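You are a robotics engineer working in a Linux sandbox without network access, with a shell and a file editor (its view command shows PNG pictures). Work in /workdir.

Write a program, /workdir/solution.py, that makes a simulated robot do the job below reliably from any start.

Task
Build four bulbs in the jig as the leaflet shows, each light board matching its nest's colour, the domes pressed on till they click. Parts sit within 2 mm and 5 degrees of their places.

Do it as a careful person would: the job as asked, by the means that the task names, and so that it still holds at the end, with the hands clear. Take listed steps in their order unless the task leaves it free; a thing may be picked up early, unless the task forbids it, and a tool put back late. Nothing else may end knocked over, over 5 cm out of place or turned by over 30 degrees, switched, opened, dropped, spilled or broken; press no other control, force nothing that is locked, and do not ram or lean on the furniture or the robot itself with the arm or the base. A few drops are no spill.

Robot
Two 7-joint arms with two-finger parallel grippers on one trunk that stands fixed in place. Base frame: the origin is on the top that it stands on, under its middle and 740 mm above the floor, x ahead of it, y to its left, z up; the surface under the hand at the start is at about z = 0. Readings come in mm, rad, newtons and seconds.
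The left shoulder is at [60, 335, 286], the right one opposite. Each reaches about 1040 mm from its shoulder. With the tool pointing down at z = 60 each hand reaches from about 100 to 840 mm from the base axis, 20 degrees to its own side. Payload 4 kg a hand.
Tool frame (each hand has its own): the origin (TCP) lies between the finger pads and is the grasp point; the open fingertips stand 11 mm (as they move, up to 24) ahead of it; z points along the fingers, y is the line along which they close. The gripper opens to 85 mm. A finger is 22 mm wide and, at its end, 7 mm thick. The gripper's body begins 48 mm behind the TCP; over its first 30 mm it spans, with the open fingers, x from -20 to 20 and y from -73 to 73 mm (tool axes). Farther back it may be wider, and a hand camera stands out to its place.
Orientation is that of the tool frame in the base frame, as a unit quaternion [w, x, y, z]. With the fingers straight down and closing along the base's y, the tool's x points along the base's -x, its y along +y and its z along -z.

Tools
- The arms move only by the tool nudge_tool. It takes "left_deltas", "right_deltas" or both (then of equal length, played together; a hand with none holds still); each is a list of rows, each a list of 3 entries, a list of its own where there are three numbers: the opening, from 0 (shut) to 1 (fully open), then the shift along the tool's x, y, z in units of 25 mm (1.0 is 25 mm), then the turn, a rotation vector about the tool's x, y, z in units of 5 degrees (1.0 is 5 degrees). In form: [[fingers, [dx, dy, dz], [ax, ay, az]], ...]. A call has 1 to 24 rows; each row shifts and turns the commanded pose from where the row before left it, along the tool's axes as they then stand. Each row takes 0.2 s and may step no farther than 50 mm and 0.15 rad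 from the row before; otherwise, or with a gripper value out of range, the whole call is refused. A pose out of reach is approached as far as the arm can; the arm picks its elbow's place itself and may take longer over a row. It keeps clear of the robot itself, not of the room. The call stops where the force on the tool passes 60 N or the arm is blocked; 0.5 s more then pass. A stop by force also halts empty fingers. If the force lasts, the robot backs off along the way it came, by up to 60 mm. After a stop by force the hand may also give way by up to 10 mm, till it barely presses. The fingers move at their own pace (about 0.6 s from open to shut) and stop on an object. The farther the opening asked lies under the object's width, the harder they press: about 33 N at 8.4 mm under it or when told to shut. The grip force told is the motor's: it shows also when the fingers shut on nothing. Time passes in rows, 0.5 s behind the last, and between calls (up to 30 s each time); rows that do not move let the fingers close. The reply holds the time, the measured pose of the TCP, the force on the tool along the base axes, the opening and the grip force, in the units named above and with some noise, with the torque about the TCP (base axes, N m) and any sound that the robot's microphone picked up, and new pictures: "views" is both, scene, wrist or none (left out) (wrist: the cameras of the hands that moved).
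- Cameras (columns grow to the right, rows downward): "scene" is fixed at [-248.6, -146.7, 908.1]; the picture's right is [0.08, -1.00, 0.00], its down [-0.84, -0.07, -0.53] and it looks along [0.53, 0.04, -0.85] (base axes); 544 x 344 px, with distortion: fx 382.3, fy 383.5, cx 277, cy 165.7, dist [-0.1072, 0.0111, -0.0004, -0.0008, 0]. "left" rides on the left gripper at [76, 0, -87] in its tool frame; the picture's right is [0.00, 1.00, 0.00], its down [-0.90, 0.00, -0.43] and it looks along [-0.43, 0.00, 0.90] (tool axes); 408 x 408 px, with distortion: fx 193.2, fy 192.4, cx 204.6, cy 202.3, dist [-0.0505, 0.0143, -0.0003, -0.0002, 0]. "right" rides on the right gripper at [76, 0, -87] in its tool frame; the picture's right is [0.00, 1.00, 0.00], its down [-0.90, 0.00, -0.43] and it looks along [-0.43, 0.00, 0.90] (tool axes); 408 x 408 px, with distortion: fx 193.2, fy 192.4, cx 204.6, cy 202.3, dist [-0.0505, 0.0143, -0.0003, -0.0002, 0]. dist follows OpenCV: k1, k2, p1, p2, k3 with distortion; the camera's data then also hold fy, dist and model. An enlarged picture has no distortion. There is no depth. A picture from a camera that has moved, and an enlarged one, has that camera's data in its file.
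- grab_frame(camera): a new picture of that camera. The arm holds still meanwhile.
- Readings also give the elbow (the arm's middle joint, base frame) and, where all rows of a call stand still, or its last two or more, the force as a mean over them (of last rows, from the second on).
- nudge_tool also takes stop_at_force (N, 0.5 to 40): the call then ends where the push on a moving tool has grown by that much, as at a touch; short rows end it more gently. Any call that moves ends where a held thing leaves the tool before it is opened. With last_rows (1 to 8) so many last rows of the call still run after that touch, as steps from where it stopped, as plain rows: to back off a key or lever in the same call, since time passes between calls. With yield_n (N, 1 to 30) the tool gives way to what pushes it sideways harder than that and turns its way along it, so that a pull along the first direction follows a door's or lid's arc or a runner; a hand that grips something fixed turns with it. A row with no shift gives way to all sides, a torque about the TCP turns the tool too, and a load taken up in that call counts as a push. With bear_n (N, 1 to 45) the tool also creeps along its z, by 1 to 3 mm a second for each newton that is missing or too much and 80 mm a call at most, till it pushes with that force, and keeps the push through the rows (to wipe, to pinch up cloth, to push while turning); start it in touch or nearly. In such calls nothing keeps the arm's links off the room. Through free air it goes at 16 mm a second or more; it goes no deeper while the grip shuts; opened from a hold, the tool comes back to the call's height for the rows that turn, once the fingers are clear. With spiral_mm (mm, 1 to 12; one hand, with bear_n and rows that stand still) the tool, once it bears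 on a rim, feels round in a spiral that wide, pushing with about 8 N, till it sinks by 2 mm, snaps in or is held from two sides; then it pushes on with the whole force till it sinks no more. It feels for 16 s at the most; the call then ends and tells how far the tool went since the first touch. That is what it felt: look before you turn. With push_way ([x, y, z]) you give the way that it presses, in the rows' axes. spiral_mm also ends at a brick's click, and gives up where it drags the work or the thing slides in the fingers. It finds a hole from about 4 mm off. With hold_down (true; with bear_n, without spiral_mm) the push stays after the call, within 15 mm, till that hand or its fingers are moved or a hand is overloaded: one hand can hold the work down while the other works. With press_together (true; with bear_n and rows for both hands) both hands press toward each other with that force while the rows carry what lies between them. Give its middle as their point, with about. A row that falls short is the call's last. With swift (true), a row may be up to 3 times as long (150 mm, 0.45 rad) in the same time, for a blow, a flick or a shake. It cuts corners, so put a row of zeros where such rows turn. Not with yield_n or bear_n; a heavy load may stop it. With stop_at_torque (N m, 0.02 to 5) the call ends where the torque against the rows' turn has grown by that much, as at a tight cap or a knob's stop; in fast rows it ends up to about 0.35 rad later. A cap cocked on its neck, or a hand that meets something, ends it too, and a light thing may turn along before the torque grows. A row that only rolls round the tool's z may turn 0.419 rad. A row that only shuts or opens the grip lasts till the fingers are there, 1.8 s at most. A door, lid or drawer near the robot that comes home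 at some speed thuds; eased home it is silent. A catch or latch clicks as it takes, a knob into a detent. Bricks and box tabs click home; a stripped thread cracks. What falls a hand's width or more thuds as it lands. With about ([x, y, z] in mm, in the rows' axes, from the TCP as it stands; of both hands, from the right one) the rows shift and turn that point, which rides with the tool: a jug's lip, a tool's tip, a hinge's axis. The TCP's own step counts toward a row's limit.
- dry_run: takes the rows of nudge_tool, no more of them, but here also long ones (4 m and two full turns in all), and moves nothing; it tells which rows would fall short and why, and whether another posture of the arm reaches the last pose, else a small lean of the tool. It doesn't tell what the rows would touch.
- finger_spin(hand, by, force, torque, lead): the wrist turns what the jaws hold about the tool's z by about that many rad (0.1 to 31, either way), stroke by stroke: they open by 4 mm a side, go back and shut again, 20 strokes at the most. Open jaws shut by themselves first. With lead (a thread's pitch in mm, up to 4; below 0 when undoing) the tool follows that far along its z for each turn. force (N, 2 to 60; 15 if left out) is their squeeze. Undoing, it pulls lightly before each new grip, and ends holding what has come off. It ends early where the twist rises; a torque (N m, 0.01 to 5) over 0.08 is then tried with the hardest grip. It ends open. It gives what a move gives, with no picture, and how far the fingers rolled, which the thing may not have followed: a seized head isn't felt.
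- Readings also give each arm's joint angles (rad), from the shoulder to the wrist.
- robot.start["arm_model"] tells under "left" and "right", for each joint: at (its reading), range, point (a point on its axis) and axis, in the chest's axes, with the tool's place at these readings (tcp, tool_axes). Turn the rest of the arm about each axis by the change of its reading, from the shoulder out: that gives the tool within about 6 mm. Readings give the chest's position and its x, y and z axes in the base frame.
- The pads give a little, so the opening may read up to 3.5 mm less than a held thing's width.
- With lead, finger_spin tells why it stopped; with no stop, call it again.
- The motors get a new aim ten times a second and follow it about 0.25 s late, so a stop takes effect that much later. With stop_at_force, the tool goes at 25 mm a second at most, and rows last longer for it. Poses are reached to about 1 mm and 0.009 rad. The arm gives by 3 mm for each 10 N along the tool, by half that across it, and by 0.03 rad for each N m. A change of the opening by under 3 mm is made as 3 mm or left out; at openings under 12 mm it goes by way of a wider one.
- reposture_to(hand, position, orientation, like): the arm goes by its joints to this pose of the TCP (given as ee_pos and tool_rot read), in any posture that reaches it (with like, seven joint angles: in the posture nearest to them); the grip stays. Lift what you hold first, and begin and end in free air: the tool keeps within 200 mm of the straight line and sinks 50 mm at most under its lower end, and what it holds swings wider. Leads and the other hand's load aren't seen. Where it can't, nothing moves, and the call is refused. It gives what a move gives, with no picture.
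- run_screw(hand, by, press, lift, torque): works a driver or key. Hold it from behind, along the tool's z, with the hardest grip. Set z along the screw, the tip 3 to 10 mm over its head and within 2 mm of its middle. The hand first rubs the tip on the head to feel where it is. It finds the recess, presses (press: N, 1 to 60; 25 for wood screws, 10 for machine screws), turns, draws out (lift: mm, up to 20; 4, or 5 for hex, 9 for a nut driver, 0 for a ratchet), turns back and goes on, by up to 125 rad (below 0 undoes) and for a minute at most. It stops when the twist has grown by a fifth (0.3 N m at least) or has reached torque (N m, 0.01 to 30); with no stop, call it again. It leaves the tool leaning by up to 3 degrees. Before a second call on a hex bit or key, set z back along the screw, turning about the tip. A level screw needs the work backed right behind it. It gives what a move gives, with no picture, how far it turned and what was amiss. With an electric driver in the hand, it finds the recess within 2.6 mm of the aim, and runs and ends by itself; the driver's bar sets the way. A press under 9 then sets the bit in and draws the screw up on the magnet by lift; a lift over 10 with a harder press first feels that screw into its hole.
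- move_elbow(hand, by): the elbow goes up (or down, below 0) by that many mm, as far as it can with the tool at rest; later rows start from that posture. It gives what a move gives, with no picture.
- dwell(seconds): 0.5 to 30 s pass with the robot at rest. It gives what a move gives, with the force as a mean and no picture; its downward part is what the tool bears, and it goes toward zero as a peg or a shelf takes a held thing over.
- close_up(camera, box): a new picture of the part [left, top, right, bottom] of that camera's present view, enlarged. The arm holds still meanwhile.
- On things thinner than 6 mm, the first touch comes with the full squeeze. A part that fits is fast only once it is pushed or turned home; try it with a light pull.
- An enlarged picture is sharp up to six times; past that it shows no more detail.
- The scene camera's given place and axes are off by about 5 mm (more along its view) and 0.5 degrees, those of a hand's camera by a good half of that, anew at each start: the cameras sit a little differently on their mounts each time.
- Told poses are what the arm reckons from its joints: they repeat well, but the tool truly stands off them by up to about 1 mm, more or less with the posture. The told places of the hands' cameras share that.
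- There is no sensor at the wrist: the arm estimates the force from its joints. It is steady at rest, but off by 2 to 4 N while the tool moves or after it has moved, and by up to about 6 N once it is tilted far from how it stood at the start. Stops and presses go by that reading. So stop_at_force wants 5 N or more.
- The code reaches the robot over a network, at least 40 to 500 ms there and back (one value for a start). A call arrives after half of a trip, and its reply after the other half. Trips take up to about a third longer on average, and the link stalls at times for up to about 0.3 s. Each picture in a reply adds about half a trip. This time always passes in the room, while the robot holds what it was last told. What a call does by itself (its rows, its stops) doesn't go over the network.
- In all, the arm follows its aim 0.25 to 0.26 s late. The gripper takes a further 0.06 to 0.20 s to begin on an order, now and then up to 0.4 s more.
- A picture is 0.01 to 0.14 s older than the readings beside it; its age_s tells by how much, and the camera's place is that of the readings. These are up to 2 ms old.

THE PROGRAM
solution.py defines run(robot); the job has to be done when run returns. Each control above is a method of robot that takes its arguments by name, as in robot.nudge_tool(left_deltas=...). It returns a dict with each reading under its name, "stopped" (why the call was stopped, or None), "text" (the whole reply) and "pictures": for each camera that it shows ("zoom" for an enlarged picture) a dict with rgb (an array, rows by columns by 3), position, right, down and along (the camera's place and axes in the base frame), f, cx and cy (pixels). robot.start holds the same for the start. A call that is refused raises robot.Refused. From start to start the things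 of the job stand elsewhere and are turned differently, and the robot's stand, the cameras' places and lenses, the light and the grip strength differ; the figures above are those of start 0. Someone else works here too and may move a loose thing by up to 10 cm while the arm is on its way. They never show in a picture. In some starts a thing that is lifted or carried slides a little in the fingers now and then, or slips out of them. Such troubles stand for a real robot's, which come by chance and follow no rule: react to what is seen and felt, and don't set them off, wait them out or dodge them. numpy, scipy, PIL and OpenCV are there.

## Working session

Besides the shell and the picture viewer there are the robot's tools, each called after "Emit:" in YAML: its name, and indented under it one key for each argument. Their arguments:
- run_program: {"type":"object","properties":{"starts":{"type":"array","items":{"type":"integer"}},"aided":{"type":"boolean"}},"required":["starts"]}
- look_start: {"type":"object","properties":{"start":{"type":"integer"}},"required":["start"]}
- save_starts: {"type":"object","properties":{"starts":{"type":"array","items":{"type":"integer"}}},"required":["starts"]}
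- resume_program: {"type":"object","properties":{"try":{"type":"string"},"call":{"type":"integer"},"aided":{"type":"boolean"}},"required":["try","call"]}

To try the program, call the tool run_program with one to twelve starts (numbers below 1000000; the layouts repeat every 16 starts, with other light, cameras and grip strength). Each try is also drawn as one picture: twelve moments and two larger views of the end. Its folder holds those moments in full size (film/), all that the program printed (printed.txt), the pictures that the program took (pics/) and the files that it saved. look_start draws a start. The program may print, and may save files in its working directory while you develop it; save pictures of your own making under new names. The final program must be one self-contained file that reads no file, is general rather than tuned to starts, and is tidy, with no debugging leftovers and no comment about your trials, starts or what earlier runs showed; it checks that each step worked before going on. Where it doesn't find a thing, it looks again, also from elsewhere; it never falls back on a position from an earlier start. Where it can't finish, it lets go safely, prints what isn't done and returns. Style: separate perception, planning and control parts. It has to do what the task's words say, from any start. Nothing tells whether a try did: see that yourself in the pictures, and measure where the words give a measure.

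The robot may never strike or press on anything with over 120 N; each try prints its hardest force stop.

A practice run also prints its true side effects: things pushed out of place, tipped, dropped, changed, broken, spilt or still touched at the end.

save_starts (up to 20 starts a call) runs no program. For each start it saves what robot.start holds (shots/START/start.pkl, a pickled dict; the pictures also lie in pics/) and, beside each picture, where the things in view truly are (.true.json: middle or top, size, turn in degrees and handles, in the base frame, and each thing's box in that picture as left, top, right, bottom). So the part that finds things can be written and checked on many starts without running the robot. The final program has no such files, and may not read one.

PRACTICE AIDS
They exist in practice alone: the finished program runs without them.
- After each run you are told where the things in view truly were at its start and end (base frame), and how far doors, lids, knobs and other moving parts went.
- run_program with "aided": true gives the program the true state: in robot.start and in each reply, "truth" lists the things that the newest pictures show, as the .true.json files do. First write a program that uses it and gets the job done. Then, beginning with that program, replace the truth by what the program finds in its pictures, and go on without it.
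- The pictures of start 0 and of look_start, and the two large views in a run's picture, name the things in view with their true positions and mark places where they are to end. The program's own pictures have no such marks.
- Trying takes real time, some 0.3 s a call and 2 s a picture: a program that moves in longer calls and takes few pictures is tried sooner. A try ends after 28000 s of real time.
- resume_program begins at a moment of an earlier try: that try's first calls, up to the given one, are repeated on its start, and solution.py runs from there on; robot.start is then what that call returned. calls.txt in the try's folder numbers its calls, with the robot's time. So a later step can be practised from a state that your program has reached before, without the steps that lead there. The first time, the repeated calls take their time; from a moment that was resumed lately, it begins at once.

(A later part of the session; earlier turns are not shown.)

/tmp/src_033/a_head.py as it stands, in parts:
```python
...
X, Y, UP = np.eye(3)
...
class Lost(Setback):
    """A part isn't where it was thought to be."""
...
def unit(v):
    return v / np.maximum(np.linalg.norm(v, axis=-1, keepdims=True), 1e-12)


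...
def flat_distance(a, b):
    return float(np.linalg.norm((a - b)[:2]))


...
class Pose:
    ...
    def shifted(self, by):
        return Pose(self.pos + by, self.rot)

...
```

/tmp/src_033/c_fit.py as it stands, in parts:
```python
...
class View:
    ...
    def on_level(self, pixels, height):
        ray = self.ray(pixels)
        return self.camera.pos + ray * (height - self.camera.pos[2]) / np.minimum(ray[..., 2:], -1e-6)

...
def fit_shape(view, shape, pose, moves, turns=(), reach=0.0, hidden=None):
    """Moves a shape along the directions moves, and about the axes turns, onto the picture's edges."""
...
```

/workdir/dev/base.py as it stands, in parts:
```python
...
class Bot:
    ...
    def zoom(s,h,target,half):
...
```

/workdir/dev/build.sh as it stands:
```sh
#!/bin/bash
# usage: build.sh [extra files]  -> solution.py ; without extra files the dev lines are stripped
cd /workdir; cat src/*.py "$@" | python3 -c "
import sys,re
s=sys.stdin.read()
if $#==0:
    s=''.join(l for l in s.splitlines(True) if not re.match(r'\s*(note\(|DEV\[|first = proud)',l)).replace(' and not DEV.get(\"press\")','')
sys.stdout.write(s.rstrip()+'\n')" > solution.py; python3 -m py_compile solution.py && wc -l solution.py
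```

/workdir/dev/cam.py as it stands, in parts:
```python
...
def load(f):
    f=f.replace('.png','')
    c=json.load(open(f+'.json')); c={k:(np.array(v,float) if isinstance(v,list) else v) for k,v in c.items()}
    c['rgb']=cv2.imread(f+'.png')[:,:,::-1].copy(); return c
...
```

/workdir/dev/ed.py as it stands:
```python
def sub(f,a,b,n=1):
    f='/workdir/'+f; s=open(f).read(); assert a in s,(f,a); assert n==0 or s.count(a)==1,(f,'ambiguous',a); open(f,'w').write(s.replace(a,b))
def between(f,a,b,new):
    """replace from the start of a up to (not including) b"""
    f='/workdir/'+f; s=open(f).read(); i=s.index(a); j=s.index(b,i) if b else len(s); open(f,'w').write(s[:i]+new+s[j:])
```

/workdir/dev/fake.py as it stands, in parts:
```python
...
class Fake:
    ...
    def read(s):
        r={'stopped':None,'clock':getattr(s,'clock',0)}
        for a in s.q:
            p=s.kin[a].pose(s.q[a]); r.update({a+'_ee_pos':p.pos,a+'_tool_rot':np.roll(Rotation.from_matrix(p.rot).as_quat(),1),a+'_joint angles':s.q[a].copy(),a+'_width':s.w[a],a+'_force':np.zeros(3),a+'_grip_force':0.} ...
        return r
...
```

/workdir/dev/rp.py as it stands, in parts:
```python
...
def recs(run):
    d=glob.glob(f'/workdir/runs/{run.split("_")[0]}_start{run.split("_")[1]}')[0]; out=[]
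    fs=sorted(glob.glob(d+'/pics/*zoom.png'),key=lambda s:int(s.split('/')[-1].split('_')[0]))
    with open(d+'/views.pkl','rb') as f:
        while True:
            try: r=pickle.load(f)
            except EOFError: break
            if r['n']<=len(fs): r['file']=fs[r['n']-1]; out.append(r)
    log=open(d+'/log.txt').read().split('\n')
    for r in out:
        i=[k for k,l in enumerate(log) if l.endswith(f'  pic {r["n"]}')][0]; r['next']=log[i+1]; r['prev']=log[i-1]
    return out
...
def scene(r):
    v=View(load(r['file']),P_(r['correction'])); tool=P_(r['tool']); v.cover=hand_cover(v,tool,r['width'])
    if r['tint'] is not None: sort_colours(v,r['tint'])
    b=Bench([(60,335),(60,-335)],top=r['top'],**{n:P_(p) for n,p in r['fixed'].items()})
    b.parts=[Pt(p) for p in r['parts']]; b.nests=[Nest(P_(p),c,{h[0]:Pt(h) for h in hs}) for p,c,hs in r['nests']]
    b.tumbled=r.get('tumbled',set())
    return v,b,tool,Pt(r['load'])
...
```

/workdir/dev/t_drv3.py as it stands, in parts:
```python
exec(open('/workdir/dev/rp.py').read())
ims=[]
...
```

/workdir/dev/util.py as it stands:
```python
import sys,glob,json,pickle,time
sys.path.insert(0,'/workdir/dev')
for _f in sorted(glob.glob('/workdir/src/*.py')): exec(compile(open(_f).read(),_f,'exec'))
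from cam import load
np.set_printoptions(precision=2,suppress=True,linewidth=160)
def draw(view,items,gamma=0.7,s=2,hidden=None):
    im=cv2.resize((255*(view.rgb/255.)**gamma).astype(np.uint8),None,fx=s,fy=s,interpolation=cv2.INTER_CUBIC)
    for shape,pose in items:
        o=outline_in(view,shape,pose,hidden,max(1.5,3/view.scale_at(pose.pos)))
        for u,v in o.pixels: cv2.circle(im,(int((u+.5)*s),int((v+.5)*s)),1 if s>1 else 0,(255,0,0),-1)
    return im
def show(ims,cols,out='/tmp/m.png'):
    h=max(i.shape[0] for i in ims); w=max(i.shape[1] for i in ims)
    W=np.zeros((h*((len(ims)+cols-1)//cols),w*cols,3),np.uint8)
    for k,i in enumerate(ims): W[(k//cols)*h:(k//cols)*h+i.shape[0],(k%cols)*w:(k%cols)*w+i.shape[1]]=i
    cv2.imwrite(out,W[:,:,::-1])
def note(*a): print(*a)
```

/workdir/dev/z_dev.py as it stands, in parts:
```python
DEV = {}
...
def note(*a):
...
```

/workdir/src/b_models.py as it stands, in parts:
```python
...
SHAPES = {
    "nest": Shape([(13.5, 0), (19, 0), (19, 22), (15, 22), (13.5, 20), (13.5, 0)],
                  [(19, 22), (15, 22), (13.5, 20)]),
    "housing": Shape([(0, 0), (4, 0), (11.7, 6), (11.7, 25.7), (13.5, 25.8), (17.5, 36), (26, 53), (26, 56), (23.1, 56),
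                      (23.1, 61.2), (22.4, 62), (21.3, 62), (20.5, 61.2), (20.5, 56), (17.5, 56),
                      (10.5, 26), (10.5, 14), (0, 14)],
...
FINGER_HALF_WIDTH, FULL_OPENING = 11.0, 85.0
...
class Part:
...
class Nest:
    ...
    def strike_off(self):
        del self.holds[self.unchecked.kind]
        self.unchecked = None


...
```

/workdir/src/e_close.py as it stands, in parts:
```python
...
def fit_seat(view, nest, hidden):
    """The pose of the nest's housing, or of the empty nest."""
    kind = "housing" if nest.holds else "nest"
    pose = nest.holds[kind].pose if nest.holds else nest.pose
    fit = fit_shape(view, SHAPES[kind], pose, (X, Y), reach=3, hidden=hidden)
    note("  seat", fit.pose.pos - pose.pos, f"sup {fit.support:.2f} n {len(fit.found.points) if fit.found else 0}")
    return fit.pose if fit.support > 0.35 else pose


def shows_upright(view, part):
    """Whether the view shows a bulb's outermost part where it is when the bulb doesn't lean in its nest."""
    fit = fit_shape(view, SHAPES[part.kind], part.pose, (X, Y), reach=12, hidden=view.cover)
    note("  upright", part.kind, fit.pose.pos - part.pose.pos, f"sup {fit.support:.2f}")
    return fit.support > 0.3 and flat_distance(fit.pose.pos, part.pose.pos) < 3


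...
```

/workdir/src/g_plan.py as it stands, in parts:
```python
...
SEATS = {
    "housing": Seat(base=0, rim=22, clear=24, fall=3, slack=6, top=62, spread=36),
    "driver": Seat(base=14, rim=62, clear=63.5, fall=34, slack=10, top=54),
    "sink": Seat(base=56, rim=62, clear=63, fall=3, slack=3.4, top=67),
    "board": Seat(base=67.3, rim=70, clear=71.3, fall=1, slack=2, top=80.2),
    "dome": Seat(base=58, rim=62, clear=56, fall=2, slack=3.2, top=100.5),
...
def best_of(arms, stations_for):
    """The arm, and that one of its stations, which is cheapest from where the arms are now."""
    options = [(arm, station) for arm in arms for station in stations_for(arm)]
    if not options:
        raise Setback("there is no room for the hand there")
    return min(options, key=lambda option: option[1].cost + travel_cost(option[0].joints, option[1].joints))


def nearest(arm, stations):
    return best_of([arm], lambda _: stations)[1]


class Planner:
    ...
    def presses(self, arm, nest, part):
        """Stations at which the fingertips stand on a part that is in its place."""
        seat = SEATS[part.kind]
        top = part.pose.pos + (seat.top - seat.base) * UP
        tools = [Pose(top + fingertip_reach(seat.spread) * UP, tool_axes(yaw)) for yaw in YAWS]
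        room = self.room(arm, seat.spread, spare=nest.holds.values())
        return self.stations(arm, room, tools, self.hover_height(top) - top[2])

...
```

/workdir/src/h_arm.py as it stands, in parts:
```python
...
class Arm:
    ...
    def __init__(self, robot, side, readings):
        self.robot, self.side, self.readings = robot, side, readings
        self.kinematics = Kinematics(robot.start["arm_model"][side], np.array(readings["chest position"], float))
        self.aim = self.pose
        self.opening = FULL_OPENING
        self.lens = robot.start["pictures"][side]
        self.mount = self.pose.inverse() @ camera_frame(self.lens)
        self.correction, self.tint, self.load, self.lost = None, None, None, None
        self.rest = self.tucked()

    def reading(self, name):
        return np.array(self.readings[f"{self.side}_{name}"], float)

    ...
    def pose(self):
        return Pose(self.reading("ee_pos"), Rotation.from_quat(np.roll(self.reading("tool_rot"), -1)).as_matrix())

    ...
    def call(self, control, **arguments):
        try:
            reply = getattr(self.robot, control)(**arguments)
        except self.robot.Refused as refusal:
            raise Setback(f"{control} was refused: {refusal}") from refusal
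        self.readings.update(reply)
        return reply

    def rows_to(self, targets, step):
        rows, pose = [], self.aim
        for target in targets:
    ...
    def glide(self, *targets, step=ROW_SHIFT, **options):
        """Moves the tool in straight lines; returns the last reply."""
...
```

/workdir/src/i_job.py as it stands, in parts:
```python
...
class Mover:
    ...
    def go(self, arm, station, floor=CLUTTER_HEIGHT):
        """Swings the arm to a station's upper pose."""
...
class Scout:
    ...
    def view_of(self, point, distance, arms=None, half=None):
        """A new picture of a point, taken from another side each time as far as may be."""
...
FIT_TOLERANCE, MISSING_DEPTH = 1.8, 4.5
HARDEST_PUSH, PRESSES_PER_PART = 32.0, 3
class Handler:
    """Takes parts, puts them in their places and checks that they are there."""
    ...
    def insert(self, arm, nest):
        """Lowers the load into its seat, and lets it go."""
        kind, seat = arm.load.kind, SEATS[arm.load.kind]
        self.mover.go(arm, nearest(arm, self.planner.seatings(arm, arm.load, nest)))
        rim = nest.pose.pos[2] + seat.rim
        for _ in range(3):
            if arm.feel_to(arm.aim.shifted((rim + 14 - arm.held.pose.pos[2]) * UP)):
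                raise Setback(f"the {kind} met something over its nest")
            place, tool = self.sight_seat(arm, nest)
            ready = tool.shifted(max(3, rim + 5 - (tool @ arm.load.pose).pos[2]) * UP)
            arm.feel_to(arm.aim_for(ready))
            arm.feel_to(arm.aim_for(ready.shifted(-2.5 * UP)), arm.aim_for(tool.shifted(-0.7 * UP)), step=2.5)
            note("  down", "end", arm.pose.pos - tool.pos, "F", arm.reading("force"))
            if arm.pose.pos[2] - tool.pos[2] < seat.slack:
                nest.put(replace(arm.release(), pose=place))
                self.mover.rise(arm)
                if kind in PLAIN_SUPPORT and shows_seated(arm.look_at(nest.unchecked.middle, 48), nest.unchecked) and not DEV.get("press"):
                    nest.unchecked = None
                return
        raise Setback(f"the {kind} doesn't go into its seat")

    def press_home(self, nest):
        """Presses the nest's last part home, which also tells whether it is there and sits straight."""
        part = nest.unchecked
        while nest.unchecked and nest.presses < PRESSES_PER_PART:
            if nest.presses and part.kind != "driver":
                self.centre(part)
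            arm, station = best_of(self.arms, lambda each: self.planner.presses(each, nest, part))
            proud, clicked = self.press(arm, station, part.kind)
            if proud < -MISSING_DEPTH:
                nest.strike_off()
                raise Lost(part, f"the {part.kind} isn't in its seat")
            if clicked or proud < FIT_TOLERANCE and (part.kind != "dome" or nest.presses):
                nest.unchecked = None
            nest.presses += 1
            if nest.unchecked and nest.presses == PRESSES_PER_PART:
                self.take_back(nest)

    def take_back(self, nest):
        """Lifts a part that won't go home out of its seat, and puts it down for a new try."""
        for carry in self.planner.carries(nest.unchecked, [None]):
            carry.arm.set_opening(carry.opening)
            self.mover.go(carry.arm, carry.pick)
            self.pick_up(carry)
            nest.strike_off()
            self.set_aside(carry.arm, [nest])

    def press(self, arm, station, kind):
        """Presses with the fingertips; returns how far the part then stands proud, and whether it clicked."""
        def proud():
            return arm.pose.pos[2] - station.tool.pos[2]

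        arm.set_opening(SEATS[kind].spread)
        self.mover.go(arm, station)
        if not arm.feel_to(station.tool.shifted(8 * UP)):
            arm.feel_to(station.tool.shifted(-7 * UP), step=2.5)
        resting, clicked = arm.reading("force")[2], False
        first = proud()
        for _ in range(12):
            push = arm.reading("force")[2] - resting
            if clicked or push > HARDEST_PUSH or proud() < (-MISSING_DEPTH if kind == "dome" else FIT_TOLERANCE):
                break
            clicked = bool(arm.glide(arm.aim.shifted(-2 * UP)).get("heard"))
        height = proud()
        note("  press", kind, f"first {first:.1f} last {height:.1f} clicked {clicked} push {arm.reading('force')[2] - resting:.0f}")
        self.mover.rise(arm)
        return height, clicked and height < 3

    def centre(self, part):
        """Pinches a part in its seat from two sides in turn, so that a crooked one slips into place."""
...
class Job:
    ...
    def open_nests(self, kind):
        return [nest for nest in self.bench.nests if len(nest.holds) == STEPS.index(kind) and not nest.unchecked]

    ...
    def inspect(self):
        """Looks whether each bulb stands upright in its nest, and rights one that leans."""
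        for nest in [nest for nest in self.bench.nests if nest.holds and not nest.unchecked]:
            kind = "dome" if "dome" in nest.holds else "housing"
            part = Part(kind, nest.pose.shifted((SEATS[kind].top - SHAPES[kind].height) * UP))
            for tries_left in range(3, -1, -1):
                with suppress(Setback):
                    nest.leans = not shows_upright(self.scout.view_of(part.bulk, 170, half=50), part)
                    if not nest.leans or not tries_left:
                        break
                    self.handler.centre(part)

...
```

```bash
cd /workdir && grep -n "SEATS = " -B16 -A10 src/*.py | cut -d- -f3- | cut -c1-130; cat > dev/t_up.py <<'E'
exec(open('/workdir/dev/rp.py').read())
run=sys.argv[1]; d='/workdir/runs/'+run.replace('_','_start')
R=recs(run); fs=sorted(glob.glob(d+'/pics/*zoom.png'),key=lambda s:int(s.split('/')[-1].split('_')[0]))
ims=[]
for r in R:
    r['file']=fs[len(fs)-len(R)+r['n']-1]
    if 'upright' not in r['next']: continue
    v,b,tool,_=scene(r); kind=r['next'].split()[2]
    c=v.on_level(np.array([204,204.]),80); nest=min(b.nests,key=lambda n:flat_distance(n.pose.pos,c))
    part=Part(kind,nest.pose.shifted((SEATS[kind].top-SHAPES[kind].height)*UP))
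    fit=fit_shape(v,SHAPES[kind],part.pose,(X,Y),reach=12,hidden=v.cover)
    print(r['n'],r['side'],kind,'look',unit(part.middle-v.camera.pos),'off',fit.pose.pos-part.pose.pos,f'{fit.support:.2f}',nest.pose.pos,nest.holds['housing'].pose.pos-nest.pose.pos)
    ims.append(draw(v,[(SHAPES[kind],fit.pose)],s=1))
show(ims[:8],4)
E
OMP_NUM_THREADS=1 python3 dev/t_up.py 035_140
```

```text
    "sink": Hold(width=40, pinch=11.5, inset=4.5, aside=6, room=7),
    "board": Hold(width=14, pinch=10.5, inset=5.5, aside=6, room=6.5),
    "dome": Hold(width=55, pinch=15.5, aside=3, room=12),
}
UPSIDE_DOWN_HOLDS = {
    "housing": Hold(width=24, pinch=12),
    "driver": Hold(width=20, pinch=8),
    "sink": Hold(width=39, pinch=3, inset=7, aside=6),
    "board": Hold(width=34, pinch=0.8, inset=7, aside=6),
    "dome": Hold(width=55, pinch=14.5),
}
END_TO_END_HOLDS = {
    "housing": Hold(width=67, pinch=33.7),
    "driver": Hold(width=40, pinch=20),
    "sink": Hold(width=14, pinch=7),
}
src/g_plan.py:46:SEATS = {
    "housing": Seat(base=0, rim=22, clear=24, fall=3, slack=6, top=62, spread=36),
    "driver": Seat(base=14, rim=62, clear=63.5, fall=34, slack=10, top=54),
    "sink": Seat(base=56, rim=62, clear=63, fall=3, slack=3.4, top=67),
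    "board": Seat(base=67.3, rim=70, clear=71.3, fall=1, slack=2, top=80.2),
    "dome": Seat(base=58, rim=62, clear=56, fall=2, slack=3.2, top=100.5),
}
YAWS = np.arange(24) * np.pi / 12
STEEPEST_LEAN, RELEASE_GAP = np.radians(76), 10.0


1 left housing look [-0.18  0.14 -0.97] off [-2.35 -1.17  0.  ] 0.44 [325.14 -56.87  10.  ] [-0.71  0.03  0.  ]
2 right housing look [ 0.18 -0.12 -0.98] off [-4.68  5.31  0.  ] 0.27 [ 381.53 -113.61   10.  ] [0.17 0.07 0.  ]
3 right housing look [-0.17 -0.14 -0.97] off [ 0.48 -0.85  0.  ] 0.55 [ 381.53 -113.61   10.  ] [0.17 0.07 0.  ]
4 left dome look [-0.03  0.23 -0.97] off [-1.83  0.32  0.  ] 0.63 [ 437.93 -170.35   10.  ] [-0.09 -0.14  0.  ]
5 right dome look [ 0.09 -0.2  -0.98] off [1.41 0.14 0.  ] 0.64 [ 494.33 -227.09   10.  ] [-0.39  0.03  0.  ]
16 left dome look [ 0.19  0.14 -0.97] off [-1.21  0.64  0.  ] 0.78 [325.14 -56.87  10.  ] [-0.71  0.03  0.  ]
17 right dome look [-0.02 -0.22 -0.98] off [ 1.11 -0.31  0.  ] 0.60 [ 381.53 -113.61   10.  ] [0.17 0.07 0.  ]
18 left dome look [-0.02  0.23 -0.97] off [-1.85  0.1   0.  ] 0.66 [ 437.93 -170.35   10.  ] [-0.09 -0.14  0.  ]
19 left dome look [ 0.15  0.19 -0.97] off [-2.13  0.56  0.  ] 0.69 [ 494.33 -227.09   10.  ] [-0.39  0.03  0.  ]
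```

View /tmp/m.png

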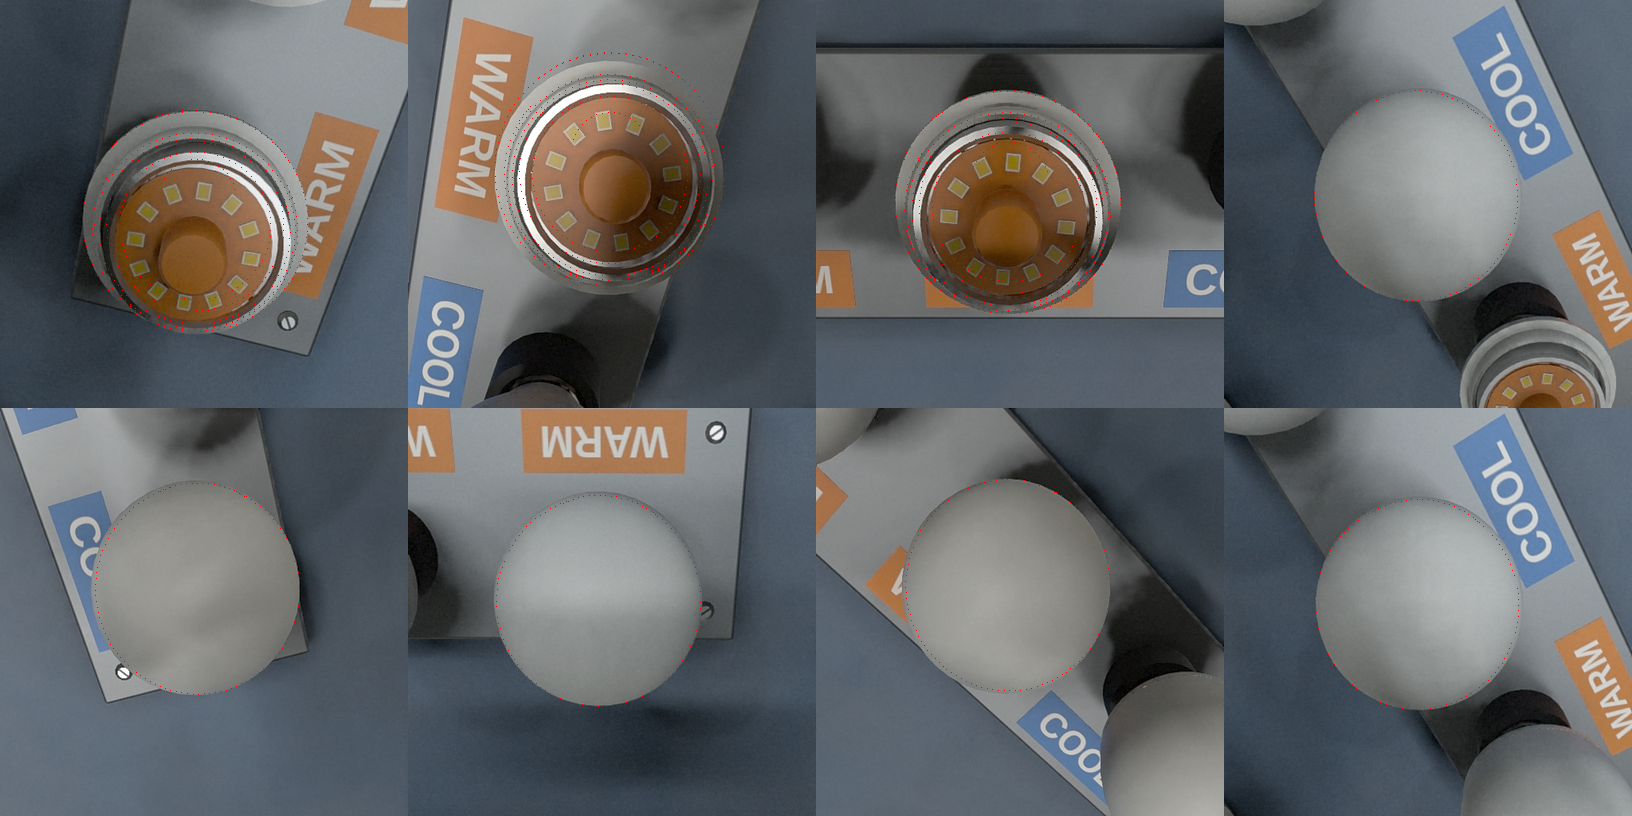

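```bash
cd /workdir && python3 - <<'E'
exec(open('dev/ed.py').read())
sub('src/i_job.py','''                    nest.leans = not shows_upright(self.scout.view_of(part.bulk, 170, half=50), part)
''','''                    views = (self.scout.view_of(part.bulk, distance, self.arms[:1], 50) for distance in (170, 200))
                    nest.leans = not any(shows_upright(view, part) for view in views)
''')
sub('src/e_close.py','flat_distance(fit.pose.pos, part.pose.pos) < 3\n','flat_distance(fit.pose.pos, part.pose.pos) < 3.5\n')
E
python3 dev/resume.py 034_140 96 'job.inspect()
job.step("dome")
job.inspect()
job.finish()'
```

```text
CompletedProcess(args=['/workdir/dev/build.sh', 'dev/z_dev.py', '/tmp/z_resume.py'], returncode=0, stdout='2481 solution.py\n', stderr='')
```

Emit:
resume_program:
  try: "034_start140"
  call: 715

```text
start 140: the program ran to its end; ended at 8455 s after 2767 calls; force stops 0; side effects: none; picture: runs/036_start140/film.png
truly, at the start (base frame, mm): bulb housing middle [180.0, 52.0, 37.0], turned -47.0 degrees; lamp driver middle [271.0, 297.0, 20.0], turned -7.0 degrees; heat sink middle [399.0, -268.0, 7.0], turned -42.0 degrees; orange light board middle [385.0, -436.0, 7.0], turned 99.0 degrees; bulb housing middle [169.0, -115.0, 31.0], turned -143.0 degrees; lamp driver middle [111.0, 189.0, 20.0], turned 3.0 degrees; heat sink middle [523.0, -174.0, 7.0], turned 48.0 degrees; orange light board middle [653.0, -553.0, 7.0], turned -86.0 degrees; bulb housing middle [63.0, 121.0, 31.0], turned 117.0 degrees; lamp driver middle [97.0, -69.0, 20.0], turned -95.0 degrees; heat sink middle [233.0, -216.0, 7.0], turned -147.0 degrees; blue light board middle [750.0, -195.0, 7.0], turned 26.0 degrees; bulb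 housing middle [465.0, -91.0, 31.0], turned -149.0 degrees; lamp driver middle [409.0, -60.0, 20.0], turned 96.0 degrees; heat sink middle [311.0, -149.0, 7.0], turned -151.0 degrees; blue light board middle [669.0, -241.0, 7.0], turned -54.0 degrees
truly, at the end (base frame, mm): bulb housing middle [324.0, -58.0, 41.0], turned -61.0 degrees; bulb housing middle [493.0, -227.0, 41.0], turned 142.0 degrees; orange light board middle [324.0, -57.0, 84.0], turned -70.0 degrees; bulb housing middle [381.0, -114.0, 41.0], turned 21.0 degrees; heat sink middle [324.0, -58.0, 73.0], turned -79.0 degrees; bulb housing middle [436.0, -171.0, 41.0], turned -154.0 degrees; bulb dome middle [381.0, -114.0, 90.0], turned 111.0 degrees; bulb dome middle [493.0, -227.0, 88.0], turned -80.0 degrees; bulb dome middle [436.0, -171.0, 88.0], turned 129.0 degrees; bulb dome middle [380.0, -340.0, 22.0], turned -123.0 degrees
8455 end [5, 4, 5, 5] 23 setbacks [real 4744 cpu 160 MB 235]
Not done: bulb 2 isn't seen to stand upright; bulb 2 lacks its dome.
8455 end [5, 4, 5, 5] 23 setbacks [real 4744 cpu 160 MB 235]
.8  0.4  0. ] sup 0.38
7774   upright housing [-4.9 -4.7  0. ] sup 0.06
7782   upright housing [-0.2  0.8  0. ] sup 0.07
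7817   upright housing [-12.4   6.4   0. ] sup 0.04
7827   upright housing [-8.7 -6.2  0. ] sup 0.07
7867   upright housing [ -3.2 -11.8   0. ] sup 0.09
7876   upright housing [12.9 -2.9  0. ] sup 0.07
7911   upright housing [7.6 4.5 0. ] sup 0.08
7921   upright housing [ -6.3 -10.3   0. ] sup 0.07
7928   upright dome [-0.1  1.   0. ] sup 0.64
7937   upright dome [0.3 0.6 0. ] sup 0.50
7937 dome [ 380.  -340.2   22.2] tilt 0 right 1 cost 0.2 lean 0 slant 0
7941   seen [-0.5 -0.2  0. ] score 0.68
7951   grasped width 52.0 force 26 lag [ 0.6 -0.3  0.2]
7959 SETBACK the dome met something over its nest
7961   aside [ 380.5 -340.1   26.5] lean 0 rest 0 cost 0.3
7985   upright dome [-0.9  7.7  0. ] sup 0.22
7996   upright dome [6.7 6.  0. ] sup 0.36
8024   upright dome [1.2 7.9 0. ] sup 0.49
8032   upright dome [-8.   0.9  0. ] sup 0.36
8064   upright dome [-0.5 14.   0. ] sup 0.34
8070   upright dome [6.3 3.2 0. ] sup 0.43
8100   upright dome [0.9 7.5 0. ] sup 0.33
8108   upright dome [4.9 8.1 0. ] sup 0.45
8112   upright housing [-11.   -5.4   0. ] sup 0.06
8122   upright housing [-8.7 -6.3  0. ] sup 0.07
8162   upright housing [ 0.5 -0.6  0. ] sup 0.10
8171   upright housing [11.7 -4.2  0. ] sup 0.09
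8206   upright housing [2.4 7.7 0. ] sup 0.05
8215   upright housing [-11.9  -5.4   0. ] sup 0.07
8252   upright housing [-4.3 -5.9  0. ] sup 0.05
8260   upright housing [ 0.1 -0.1  0. ] sup 0.07
8265   upright dome [-0.6  1.   0. ] sup 0.67
8270   upright dome [0.5 1.3 0. ] sup 0.55
8276   upright dome [-1.   0.4  0. ] sup 0.41
8278   upright housing [-8.3 -5.6  0. ] sup 0.04
8286   upright housing [-6.5  4.4  0. ] sup 0.09
8332   upright housing [-12.4  -2.    0. ] sup 0.08
8337   upright housing [-5.7 -5.6  0. ] sup 0.05
8376   upright housing [-11.    5.2   0. ] sup 0.07
8383   upright housing [-6.6 -4.4  0. ] sup 0.05
8424   upright housing [ 1.4 10.8  0. ] sup 0.05
8430   upright housing [2.2 5.2 0. ] sup 0.09
8438   upright dome [-0.3  0.9  0. ] sup 0.63
8449   upright dome [ 0.8 -0.3  0. ] sup 0.63
8455 end [5, 4, 5, 5]
8455 end [5, 4, 5, 5] [False, False, False, False]
```

```bash
cd /workdir && head -75 runs/036_start140/log.txt | grep -v " pic " | cut -c1-130; cat > dev/pz.py <<'E'
import sys,glob,cv2,numpy as np
d='/workdir/runs/'+sys.argv[1].replace('_','_start'); N=sum(' pic ' in l for l in open(d+'/log.txt'))
fs=sorted(glob.glob(d+'/pics/*zoom.png'),key=lambda s:int(s.split('/')[-1].split('_')[0])); print(len(fs),N)
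off=int(sys.argv[2]); ims=[cv2.putText(cv2.resize(cv2.imread(fs[int(n)-1+off]),(260,260)),n,(5,20),0,.7,(0,255,255),2) for n in sys.argv[3:]]
ims+=[ims[0]*0]*(-len(ims)%5); cv2.imwrite('/tmp/m.png',np.vstack([np.hstack(ims[i:i+5]) for i in range(0,len(ims),5)]))
E
python3 dev/pz.py 036_140 1 1 2 3 4 5 6 7 8 9 10 11 12 13 14 15
```

```text
1546   upright dome [-1.   0.4  0. ] sup 0.39
1551   upright housing [  1.7 -12.4   0. ] sup 0.04
1560   upright housing [  0.5 -10.    0. ] sup 0.05
1596   upright housing [-12.    3.1   0. ] sup 0.04
1606   upright housing [ -6.7 -10.4   0. ] sup 0.06
1647   upright housing [ 0.  -0.1  0. ] sup 0.07
1656   upright housing [ 1.9 -8.5  0. ] sup 0.06
1691   upright housing [4.6 5.2 0. ] sup 0.07
1700   upright housing [-8.  -9.5  0. ] sup 0.07
1707   upright dome [ 7.3 -5.4  0. ] sup 0.79
1716   upright dome [ 6.3 -5.7  0. ] sup 0.74
1745   upright dome [-0.1  1.3  0. ] sup 0.71
1750   upright dome [1.  0.5 0. ] sup 0.62
1760 look round [ 409.7 -142.     0. ] ['dome [ 378.2 -176.9   22.3] 0 0.30']
1773   snatch dome [ 378.2 -176.9   22.3] left [ 373.2 -181.8   39.4] cost 4.3
1782   snatched width 46.4 [ 0.9  0.8 -0.6]
1785   aside [ 375.  -337.2   38.8] lean 17 rest 0 cost 1.1
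1789 SETBACK the dome isn't in the left hand; the opening is 0.0 mm
1799 look round [ 381.7 -236.8  162.8] ['dome [ 539.5 -156.9   22.3] 0 0.30']
1799 dome [ 539.5 -156.9   22.3] tilt 0 right 1 cost 1.2 lean 0 slant 0
1806   seen [-13.1  -9.5  -0. ] score 0.67
1806 SETBACK the dome needs another grip
1806 dome [ 526.4 -166.5   22.2] tilt 180 right None cost 23.1 lean 12 slant 0
1815   seen [-0.5 -0.1  0. ] score 0.65
1826   grasped width 52.0 force 32 lag [-0.5 -0.3  0.4]
1829   meet [ 320. -200.  320.] [ 0.  1. -0.] cost 9.0 6.9
1856   taken over width 52.0 51.6 [-1.1  2.3  0.6]
1861   aside [ 320.5 -240.5   26.7] lean 0 rest 0 cost 0.7
1893 dome [ 320.5 -240.6   22.2] tilt 0 right 1 cost 0.7 lean 0 slant 0
1907   seen [0.9 0.8 0. ] score 0.77
1918   grasped width 52.0 force 28 lag [ 0.  -0.1  0.7]
1926 SETBACK the dome met something over its nest
1928   aside [ 380. -340.   27.] lean 0 rest 0 cost 0.3
1949   upright dome [8.7 4.  0. ] sup 0.38
1955   upright dome [6.8 3.5 0. ] sup 0.43
1988   upright dome [ 6.3 -3.5  0. ] sup 0.29
1994   upright dome [8.4 4.6 0. ] sup 0.37
2027   upright dome [-1.   0.4  0. ] sup 0.38
2039   upright housing [ 1.8 11.2  0. ] sup 0.05
2045   upright housing [-0.5  0.6  0. ] sup 0.09
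2081   upright housing [-11.9   2.7   0. ] sup 0.04
2089   upright housing [-1.4  5.7  0. ] sup 0.07
2135   upright housing [-9.7 -5.4  0. ] sup 0.07
2140   upright housing [-3.9 -7.1  0. ] sup 0.06
2180   upright housing [-6.7  6.2  0. ] sup 0.08
384 383
```

View /tmp/m.png

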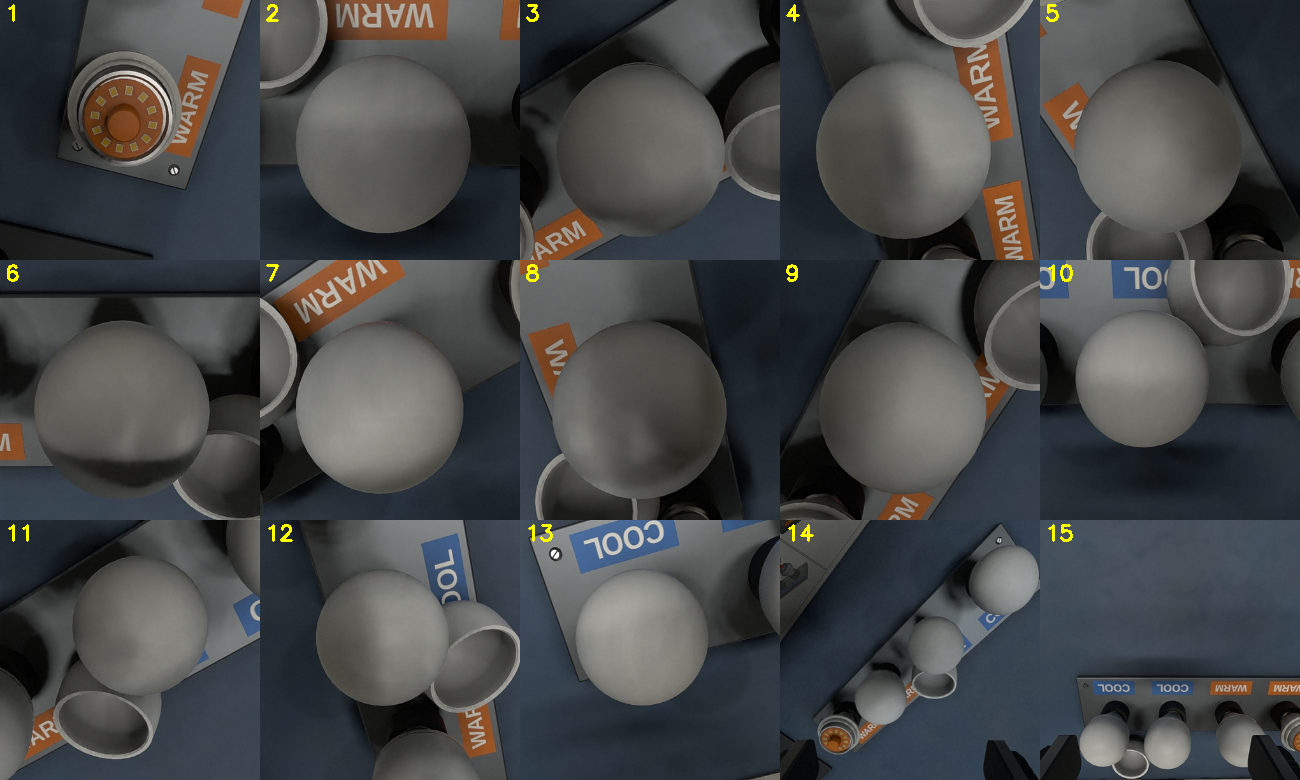

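```bash
cd /workdir && cat runs/0[23][0-9]_*/log.txt | grep "press dome" | awk '{print $5,$7,$9,$11}' > /tmp/pd.txt; python3 - <<'E'
import numpy as np
R=[l.split() for l in open('/tmp/pd.txt')]
c=np.array([[float(r[0]),float(r[1]),float(r[3])] for r in R if r[2]=='True'])
print(len(c)); print(np.percentile(c,[0,1,5,50,95,99,100],axis=0).round(1).T)
E
grep -H "press dome" runs/0[23][0-9]_*/log.txt | grep "False" | grep -v "first -6" | cut -c6-120
```

```text
191
[[ 0.1  0.3  1.2  1.7  2.1  2.4  2.7]
 [-1.4 -1.2 -0.3  0.1  0.6  0.9  1.1]
 [15.  15.  16.  18.  22.  23.  24. ]]
021_start117/log.txt:782   press dome first 3.9 last 2.2 clicked False push 35
034_start140/log.txt:1076   press dome first 4.1 last 3.0 clicked False push 35
034_start140/log.txt:1117   press dome first 3.6 last 2.8 clicked False push 34
034_start140/log.txt:1158   press dome first 3.4 last 2.2 clicked False push 32
034_start140/log.txt:1198   press dome first 3.0 last 1.9 clicked False push 36
034_start145/log.txt:1022   press dome first -7.2 last -7.2 clicked False push 0
```

```bash
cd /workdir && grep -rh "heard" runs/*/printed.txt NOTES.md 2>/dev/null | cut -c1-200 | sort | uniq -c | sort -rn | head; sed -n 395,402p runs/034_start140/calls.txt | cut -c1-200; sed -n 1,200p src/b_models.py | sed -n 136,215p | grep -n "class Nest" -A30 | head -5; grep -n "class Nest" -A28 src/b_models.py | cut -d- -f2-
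```

```text
      1 NEW {'snap', 'heard:'} {'heard'} ['heard: snap']
      1 - PHYSICS TEST OK (runs/010): truth centres when seated: housing z41, driver 44, sink 73, board 84, dome 88 (90 before snap). Dome slides in 18N grip at 10N; closed fingertips press -> reply key 'hear
395 850.2 s reposture_to
396 852.3 s nudge_tool
397 853.5 s reposture_to
398 855.0 s nudge_tool
399 857.5 s reposture_to
400 857.7 s close_up
401 860.0 s nudge_tool
402 861.5 s reposture_to
217:class Nest:
    """A nest, the parts that it holds by their kinds, and the last of them while that is yet to be checked."""
    pose: Pose
    colour: str
    holds: dict = field(default_factory=dict)
    unchecked: Part = None
    presses: int = 0
    leans: bool = False

    def put(self, part):
        self.holds[part.kind] = self.unchecked = part
        self.presses = 0

    def strike_off(self):
        del self.holds[self.unchecked.kind]
        self.unchecked = None


@dataclass
class Bench:
    """What is known of the bench. The y axes of wall and leaflet point into them; top outlines the table."""
    columns: list
    leaflet: Pose = None
    wall: Pose = None
    jig: Pose = None
    tray: Pose = None
    top: np.ndarray = field(default_factory=lambda: np.zeros((0, 2), np.float32))
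    nests: list = field(default_factory=list)
    parts: list = field(default_factory=list)
```

```bash
cd /workdir && python3 - <<'E'
exec(open('dev/ed.py').read())
sub('src/h_arm.py','''        self.readings.update(reply)
        return reply
''','''        self.readings.update(reply)
        self.clicked |= any(sound in str(reply.get("heard")) for sound in ("click", "snap"))
        note("  heard", control, repr(reply["heard"])) if "heard" in reply else None
        return reply
''')
sub('src/h_arm.py','''        self.opening = FULL_OPENING
        self.lens''','''        self.opening, self.clicked = FULL_OPENING, False
        self.lens''')
between('src/i_job.py','    def press_home(self, nest):','    def take_back(','''    def press_home(self, nest):
        """Presses the nest's last part home, which also tells whether it is there and sits straight."""
        part = nest.unchecked
        while nest.unchecked and nest.presses < PRESSES_PER_PART:
            if nest.presses and part.kind != "driver":
                self.centre(part)
            arm, station = best_of(self.arms, lambda each: self.planner.presses(each, nest, part))
            proud = self.press(arm, station, part.kind)
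            if proud < -MISSING_DEPTH:
                nest.strike_off()
                raise Lost(part, f"the {part.kind} isn't in its seat")
            if self.heard_click() if part.kind == "dome" else proud < FIT_TOLERANCE:
                nest.unchecked = None
            nest.presses += 1
            if nest.unchecked and nest.presses == PRESSES_PER_PART:
                self.take_back(nest)

    def heard_click(self):
        """Whether something has clicked since this was last asked."""
        clicked = any(arm.clicked for arm in self.arms)
        for arm in self.arms:
            arm.clicked = False
        return clicked

''')
sub('src/i_job.py','''        """Presses with the fingertips; returns how far the part then stands proud, and whether it clicked."""''','''        """Presses with the fingertips till the part is home or won't give; returns how far it then stands proud."""''')
sub('src/i_job.py','''        resting, clicked = arm.reading("force")[2], False
''','''        resting = arm.reading("force")[2]
''')
sub('src/i_job.py','''            if clicked or push > HARDEST_PUSH or proud() < (-MISSING_DEPTH if kind == "dome" else FIT_TOLERANCE):
                break
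            clicked = bool(arm.glide(arm.aim.shifted(-2 * UP)).get("heard"))
''','''            if arm.clicked or push > HARDEST_PUSH or proud() < (-MISSING_DEPTH if kind == "dome" else FIT_TOLERANCE):
                break
            arm.glide(arm.aim.shifted(-2 * UP))
''')
sub('src/i_job.py','clicked {clicked} push','clicked {arm.clicked} push')
sub('src/i_job.py','        return height, clicked and height < 3\n','        return height\n')
E
grep -n "def heard_click" -B3 -A8 src/i_job.py | head -5
```

```text
260-            if nest.unchecked and nest.presses == PRESSES_PER_PART:
261-                self.take_back(nest)
262-
263:    def heard_click(self):
264-        """Whether something has clicked since this was last asked."""
```

```bash
cd /workdir && python3 - <<'E'
exec(open('dev/ed.py').read())
between('src/i_job.py','    def heard_click(self):','    def take_back(','')
sub('src/i_job.py','''            if self.heard_click() if part.kind == "dome" else proud < FIT_TOLERANCE:
''','''            if any(each.clicked for each in self.arms) if part.kind == "dome" else proud < FIT_TOLERANCE:
''')
sub('src/i_job.py','''        kind, seat = arm.load.kind, SEATS[arm.load.kind]
        self.mover.go(arm, nearest(arm, self.planner.seatings''','''        kind, seat = arm.load.kind, SEATS[arm.load.kind]
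        for each in self.arms:
            each.clicked = False
        self.mover.go(arm, nearest(arm, self.planner.seatings''')
E
cat > dev/fake_more.py <<'E'
def shows_upright(v,p): return True
def extend_table(b,v): pass
E
OMP_NUM_THREADS=1 timeout 550 python3 dev/fake.py 0 0 "range(2)"; python3 dev/resume.py 034_140 80 'arm=right
arm.load=Pt(r["load"]); arm.opening=46
job.handler.insert(arm, b.nests[0])
job.step("dome")
job.inspect()
job.finish()'; sed -n 476,500p runs/034_start140/calls.txt | tr '\n' ';'
```

```text
0 OK 702s cpu 93 worst (18, 'right hand swing t133') housing>73 
1 OK 714s cpu 56 worst (9, 'right fingers swing t376')  
CompletedProcess(args=['/workdir/dev/build.sh', 'dev/z_dev.py', '/tmp/z_resume.py'], returncode=0, stdout='2487 solution.py\n', stderr='')
476 1036.2 s close_up;477 1042.0 s nudge_tool;478 1044.1 s nudge_tool;479 1045.9 s nudge_tool;480 1048.8 s nudge_tool;481 1051.5 s reposture_to;482 1054.6 s nudge_tool;483 1054.9 s close_up;484 1056.6 s nudge_tool;485 1058.5 s nudge_tool;486 1059.6 s nudge_tool;487 1061.4 s nudge_tool;488 1063.1 s nudge_tool;489 1064.1 s reposture_to;490 1066.0 s nudge_tool;491 1067.8 s nudge_tool;492 1068.7 s nudge_tool;493 1069.6 s nudge_tool;494 1070.5 s nudge_tool;495 1071.4 s nudge_tool;496 1072.3 s nudge_tool;497 1073.2 s nudge_tool;498 1074.2 s nudge_tool;499 1075.1 s nudge_tool;500 1076.0 s nudge_tool;
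```

```bash
cd /workdir && python3 dev/resume.py 034_140 80 'global TRIES_PER_STEP
TRIES_PER_STEP = 4
n = b.nests[0]
n.put(Part("dome", n.pose.shifted(58 * UP)))
job.inspect()
job.step("dome")
job.inspect()
job.finish()'
```

```text
CompletedProcess(args=['/workdir/dev/build.sh', 'dev/z_dev.py', '/tmp/z_resume.py'], returncode=0, stdout='2489 solution.py\n', stderr='')
```

Emit:
resume_program:
  try: "034_start140"
  call: 488

```text
start 140: the program ran to its end; ended at 1475 s after 158 calls; force stops 0; side effects: none; picture: runs/037_start140/film.png
truly, at the start (base frame, mm): bulb housing middle [180.0, 52.0, 37.0], turned -47.0 degrees; lamp driver middle [271.0, 297.0, 20.0], turned -7.0 degrees; heat sink middle [399.0, -268.0, 7.0], turned -42.0 degrees; orange light board middle [385.0, -436.0, 7.0], turned 99.0 degrees; bulb housing middle [169.0, -115.0, 31.0], turned -143.0 degrees; lamp driver middle [111.0, 189.0, 20.0], turned 3.0 degrees; heat sink middle [523.0, -174.0, 7.0], turned 48.0 degrees; orange light board middle [653.0, -553.0, 7.0], turned -86.0 degrees; bulb housing middle [63.0, 121.0, 31.0], turned 117.0 degrees; lamp driver middle [97.0, -69.0, 20.0], turned -95.0 degrees; heat sink middle [233.0, -216.0, 7.0], turned -147.0 degrees; blue light board middle [750.0, -195.0, 7.0], turned 26.0 degrees; bulb housing middle [465.0, -91.0, 31.0], turned -149.0 degrees; lamp driver middle [409.0, -60.0, 20.0], turned 96.0 degrees; heat sink middle [311.0, -149.0, 7.0], turned -151.0 degrees; blue light board middle [669.0, -241.0, 7.0], turned -54.0 degrees
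truly, at the end (base frame, mm): bulb housing middle [324.0, -58.0, 41.0], turned -61.0 degrees; bulb housing middle [494.0, -228.0, 41.0], turned 143.0 degrees; orange light board middle [324.0, -57.0, 84.0], turned -70.0 degrees; bulb housing middle [381.0, -115.0, 41.0], turned 26.0 degrees; heat sink middle [323.0, -58.0, 73.0], turned -79.0 degrees; bulb housing middle [437.0, -171.0, 41.0], turned -149.0 degrees; bulb dome middle [320.0, -243.0, 22.0], turned -168.0 degrees; bulb dome middle [494.0, -228.0, 88.0], turned -79.0 degrees; bulb dome middle [437.0, -171.0, 88.0], turned 134.0 degrees; bulb dome middle [381.0, -115.0, 88.0], turned -25.0 degrees
1475 end [4, 5, 5, 5] 1 setbacks [real 485 cpu 31 MB 205]
Not done: bulb 1 lacks its dome.
1475 end [4, 5, 5, 5] 1 setbacks [real 485 cpu 31 MB 205]
1073   upright housing [-5.7  4.2  0. ] sup 0.27
1078   upright housing [-4.7  4.4  0. ] sup 0.38
1118   upright housing [ 0.1 -0.5  0. ] sup 0.50
1124   upright dome [-0.   0.9  0. ] sup 0.67
1130   upright dome [0.7 0.9 0. ] sup 0.58
1138   press dome first -6.7 last -6.7 clicked False push 0
1139 SETBACK the dome isn't in its seat
1145 look round [325.1 -56.9  90.2] []
1152   upright housing [-0.6  0.3  0. ] sup 0.56
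1162   upright housing [-0.  -0.4  0. ] sup 0.49
1165   upright dome [-1.3  0.3  0. ] sup 0.65
1173   upright dome [0.8 1.3 0. ] sup 0.55
1186 look round [ 220. -110.    0.] []
1198 look round [ 440. -110.    0.] ['dome [ 538.2 -104.6   22.3] 0 0.66']
1212 look round [220. 110.   0.] []
1228 look round [ 220. -330.    0.] []
1234 look round [ 440. -330.    0.] ['dome [ 415.7 -288.7   22.3] 0 0.80']
1234 dome [ 415.7 -288.7   22.3] tilt 0 right 1 cost 0.2 lean 0 slant 0
1241   seen [-0.3 -0.1  0. ] score 0.82
1251   grasped width 51.6 force 26 lag [ 0.1 -0.5  0.8]
1260   held FREE [-1.3 -0.2 -0. ] tilt [0. 0. 0.] sup 0.71 level 0.71
1260   seat [-0.3 -0.2  0. ] sup 0.50 n 114
1264   down end [0.2 0.6 2.4] F [-0.4 -0.2  3.4]
1278   heard nudge_tool 'snap'
1278   press dome first 2.3 last 1.1 clicked True push 18
1299   snatch dome [ 538.2 -104.6   22.3] left [ 537.6 -105.7   41.2] cost 5.2
1308   snatched width 51.2 [0.7 0.6 0.5]
1311   aside [ 379.5 -340.    41.8] lean 17 rest 0 cost 1.1
1345 look round [ 380.5 -339.5   22.2] ['dome [ 392.2 -346.1   22.5] 160 0.70']
1345 dome [ 392.2 -346.1   22.5] tilt 160 right None cost 19.9 lean 4 slant 0
1356   seen [-0.   0.3 -0. ] score 0.67
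1367   grasped width 52.0 force 32 lag [ 1.6  0.4 -0.4]
1370   meet [ 320. -100.  320.] [ 0.  1. -0.] cost 9.0 5.1
1375   refused [-0.2  0.3 -0.   2.2  0.7 -0.   1.6] [-0.3  0.5 -0.   2.3  1.4 -0.8  0.7]
1398   taken over width 51.6 54.0 [0.3 0.8 0.1]
1402   aside [ 320.  -240.    26.5] lean 0 rest 0 cost 1.0
1451   upright housing [-0.9  0.2  0. ] sup 0.46
1456   upright dome [0.2 0.6 0. ] sup 0.72
1464   upright dome [-0.7 -0.7  0. ] sup 0.60
1469   upright dome [-0.  1.  0.] sup 0.72
1475 end [4, 5, 5, 5]
1475 end [4, 5, 5, 5] [False, False, False, False]
```

```bash
cd /workdir && cat > dev/z_back.py <<'E'


_press, _seated = Handler.press, shows_seated
_back = {"left": 3}


def _kind():
    start = DEV["job"].arms[0].robot.start
    return ("housing", "sink", "board", "dome", "dome")[int(abs(start["left_ee_pos"][0] * 10)) % 5]


def shows_seated(view, part):
    return _seated(view, part) and not (part.kind == _kind() and _back["left"] and len(DEV["job"].open_nests(part.kind)) == 1)


def _failing_press(self, arm, station, kind):
    global HARDEST_PUSH
    if kind != _kind() or not _back["left"] or len(DEV["job"].open_nests(kind)) != 1:
        return _press(self, arm, station, kind)
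    _back["left"] -= 1
    note("SETBACK FAKE", kind)
    if not _back["left"]:
        print("faked", kind)
    HARDEST_PUSH = -1
    _press(self, arm, station, kind)
    HARDEST_PUSH = 32.0
    return 3.0


Handler.press = _failing_press
E
dev/build.sh dev/z_dev.py dev/z_back.py
```

```text
2491 solution.py
```

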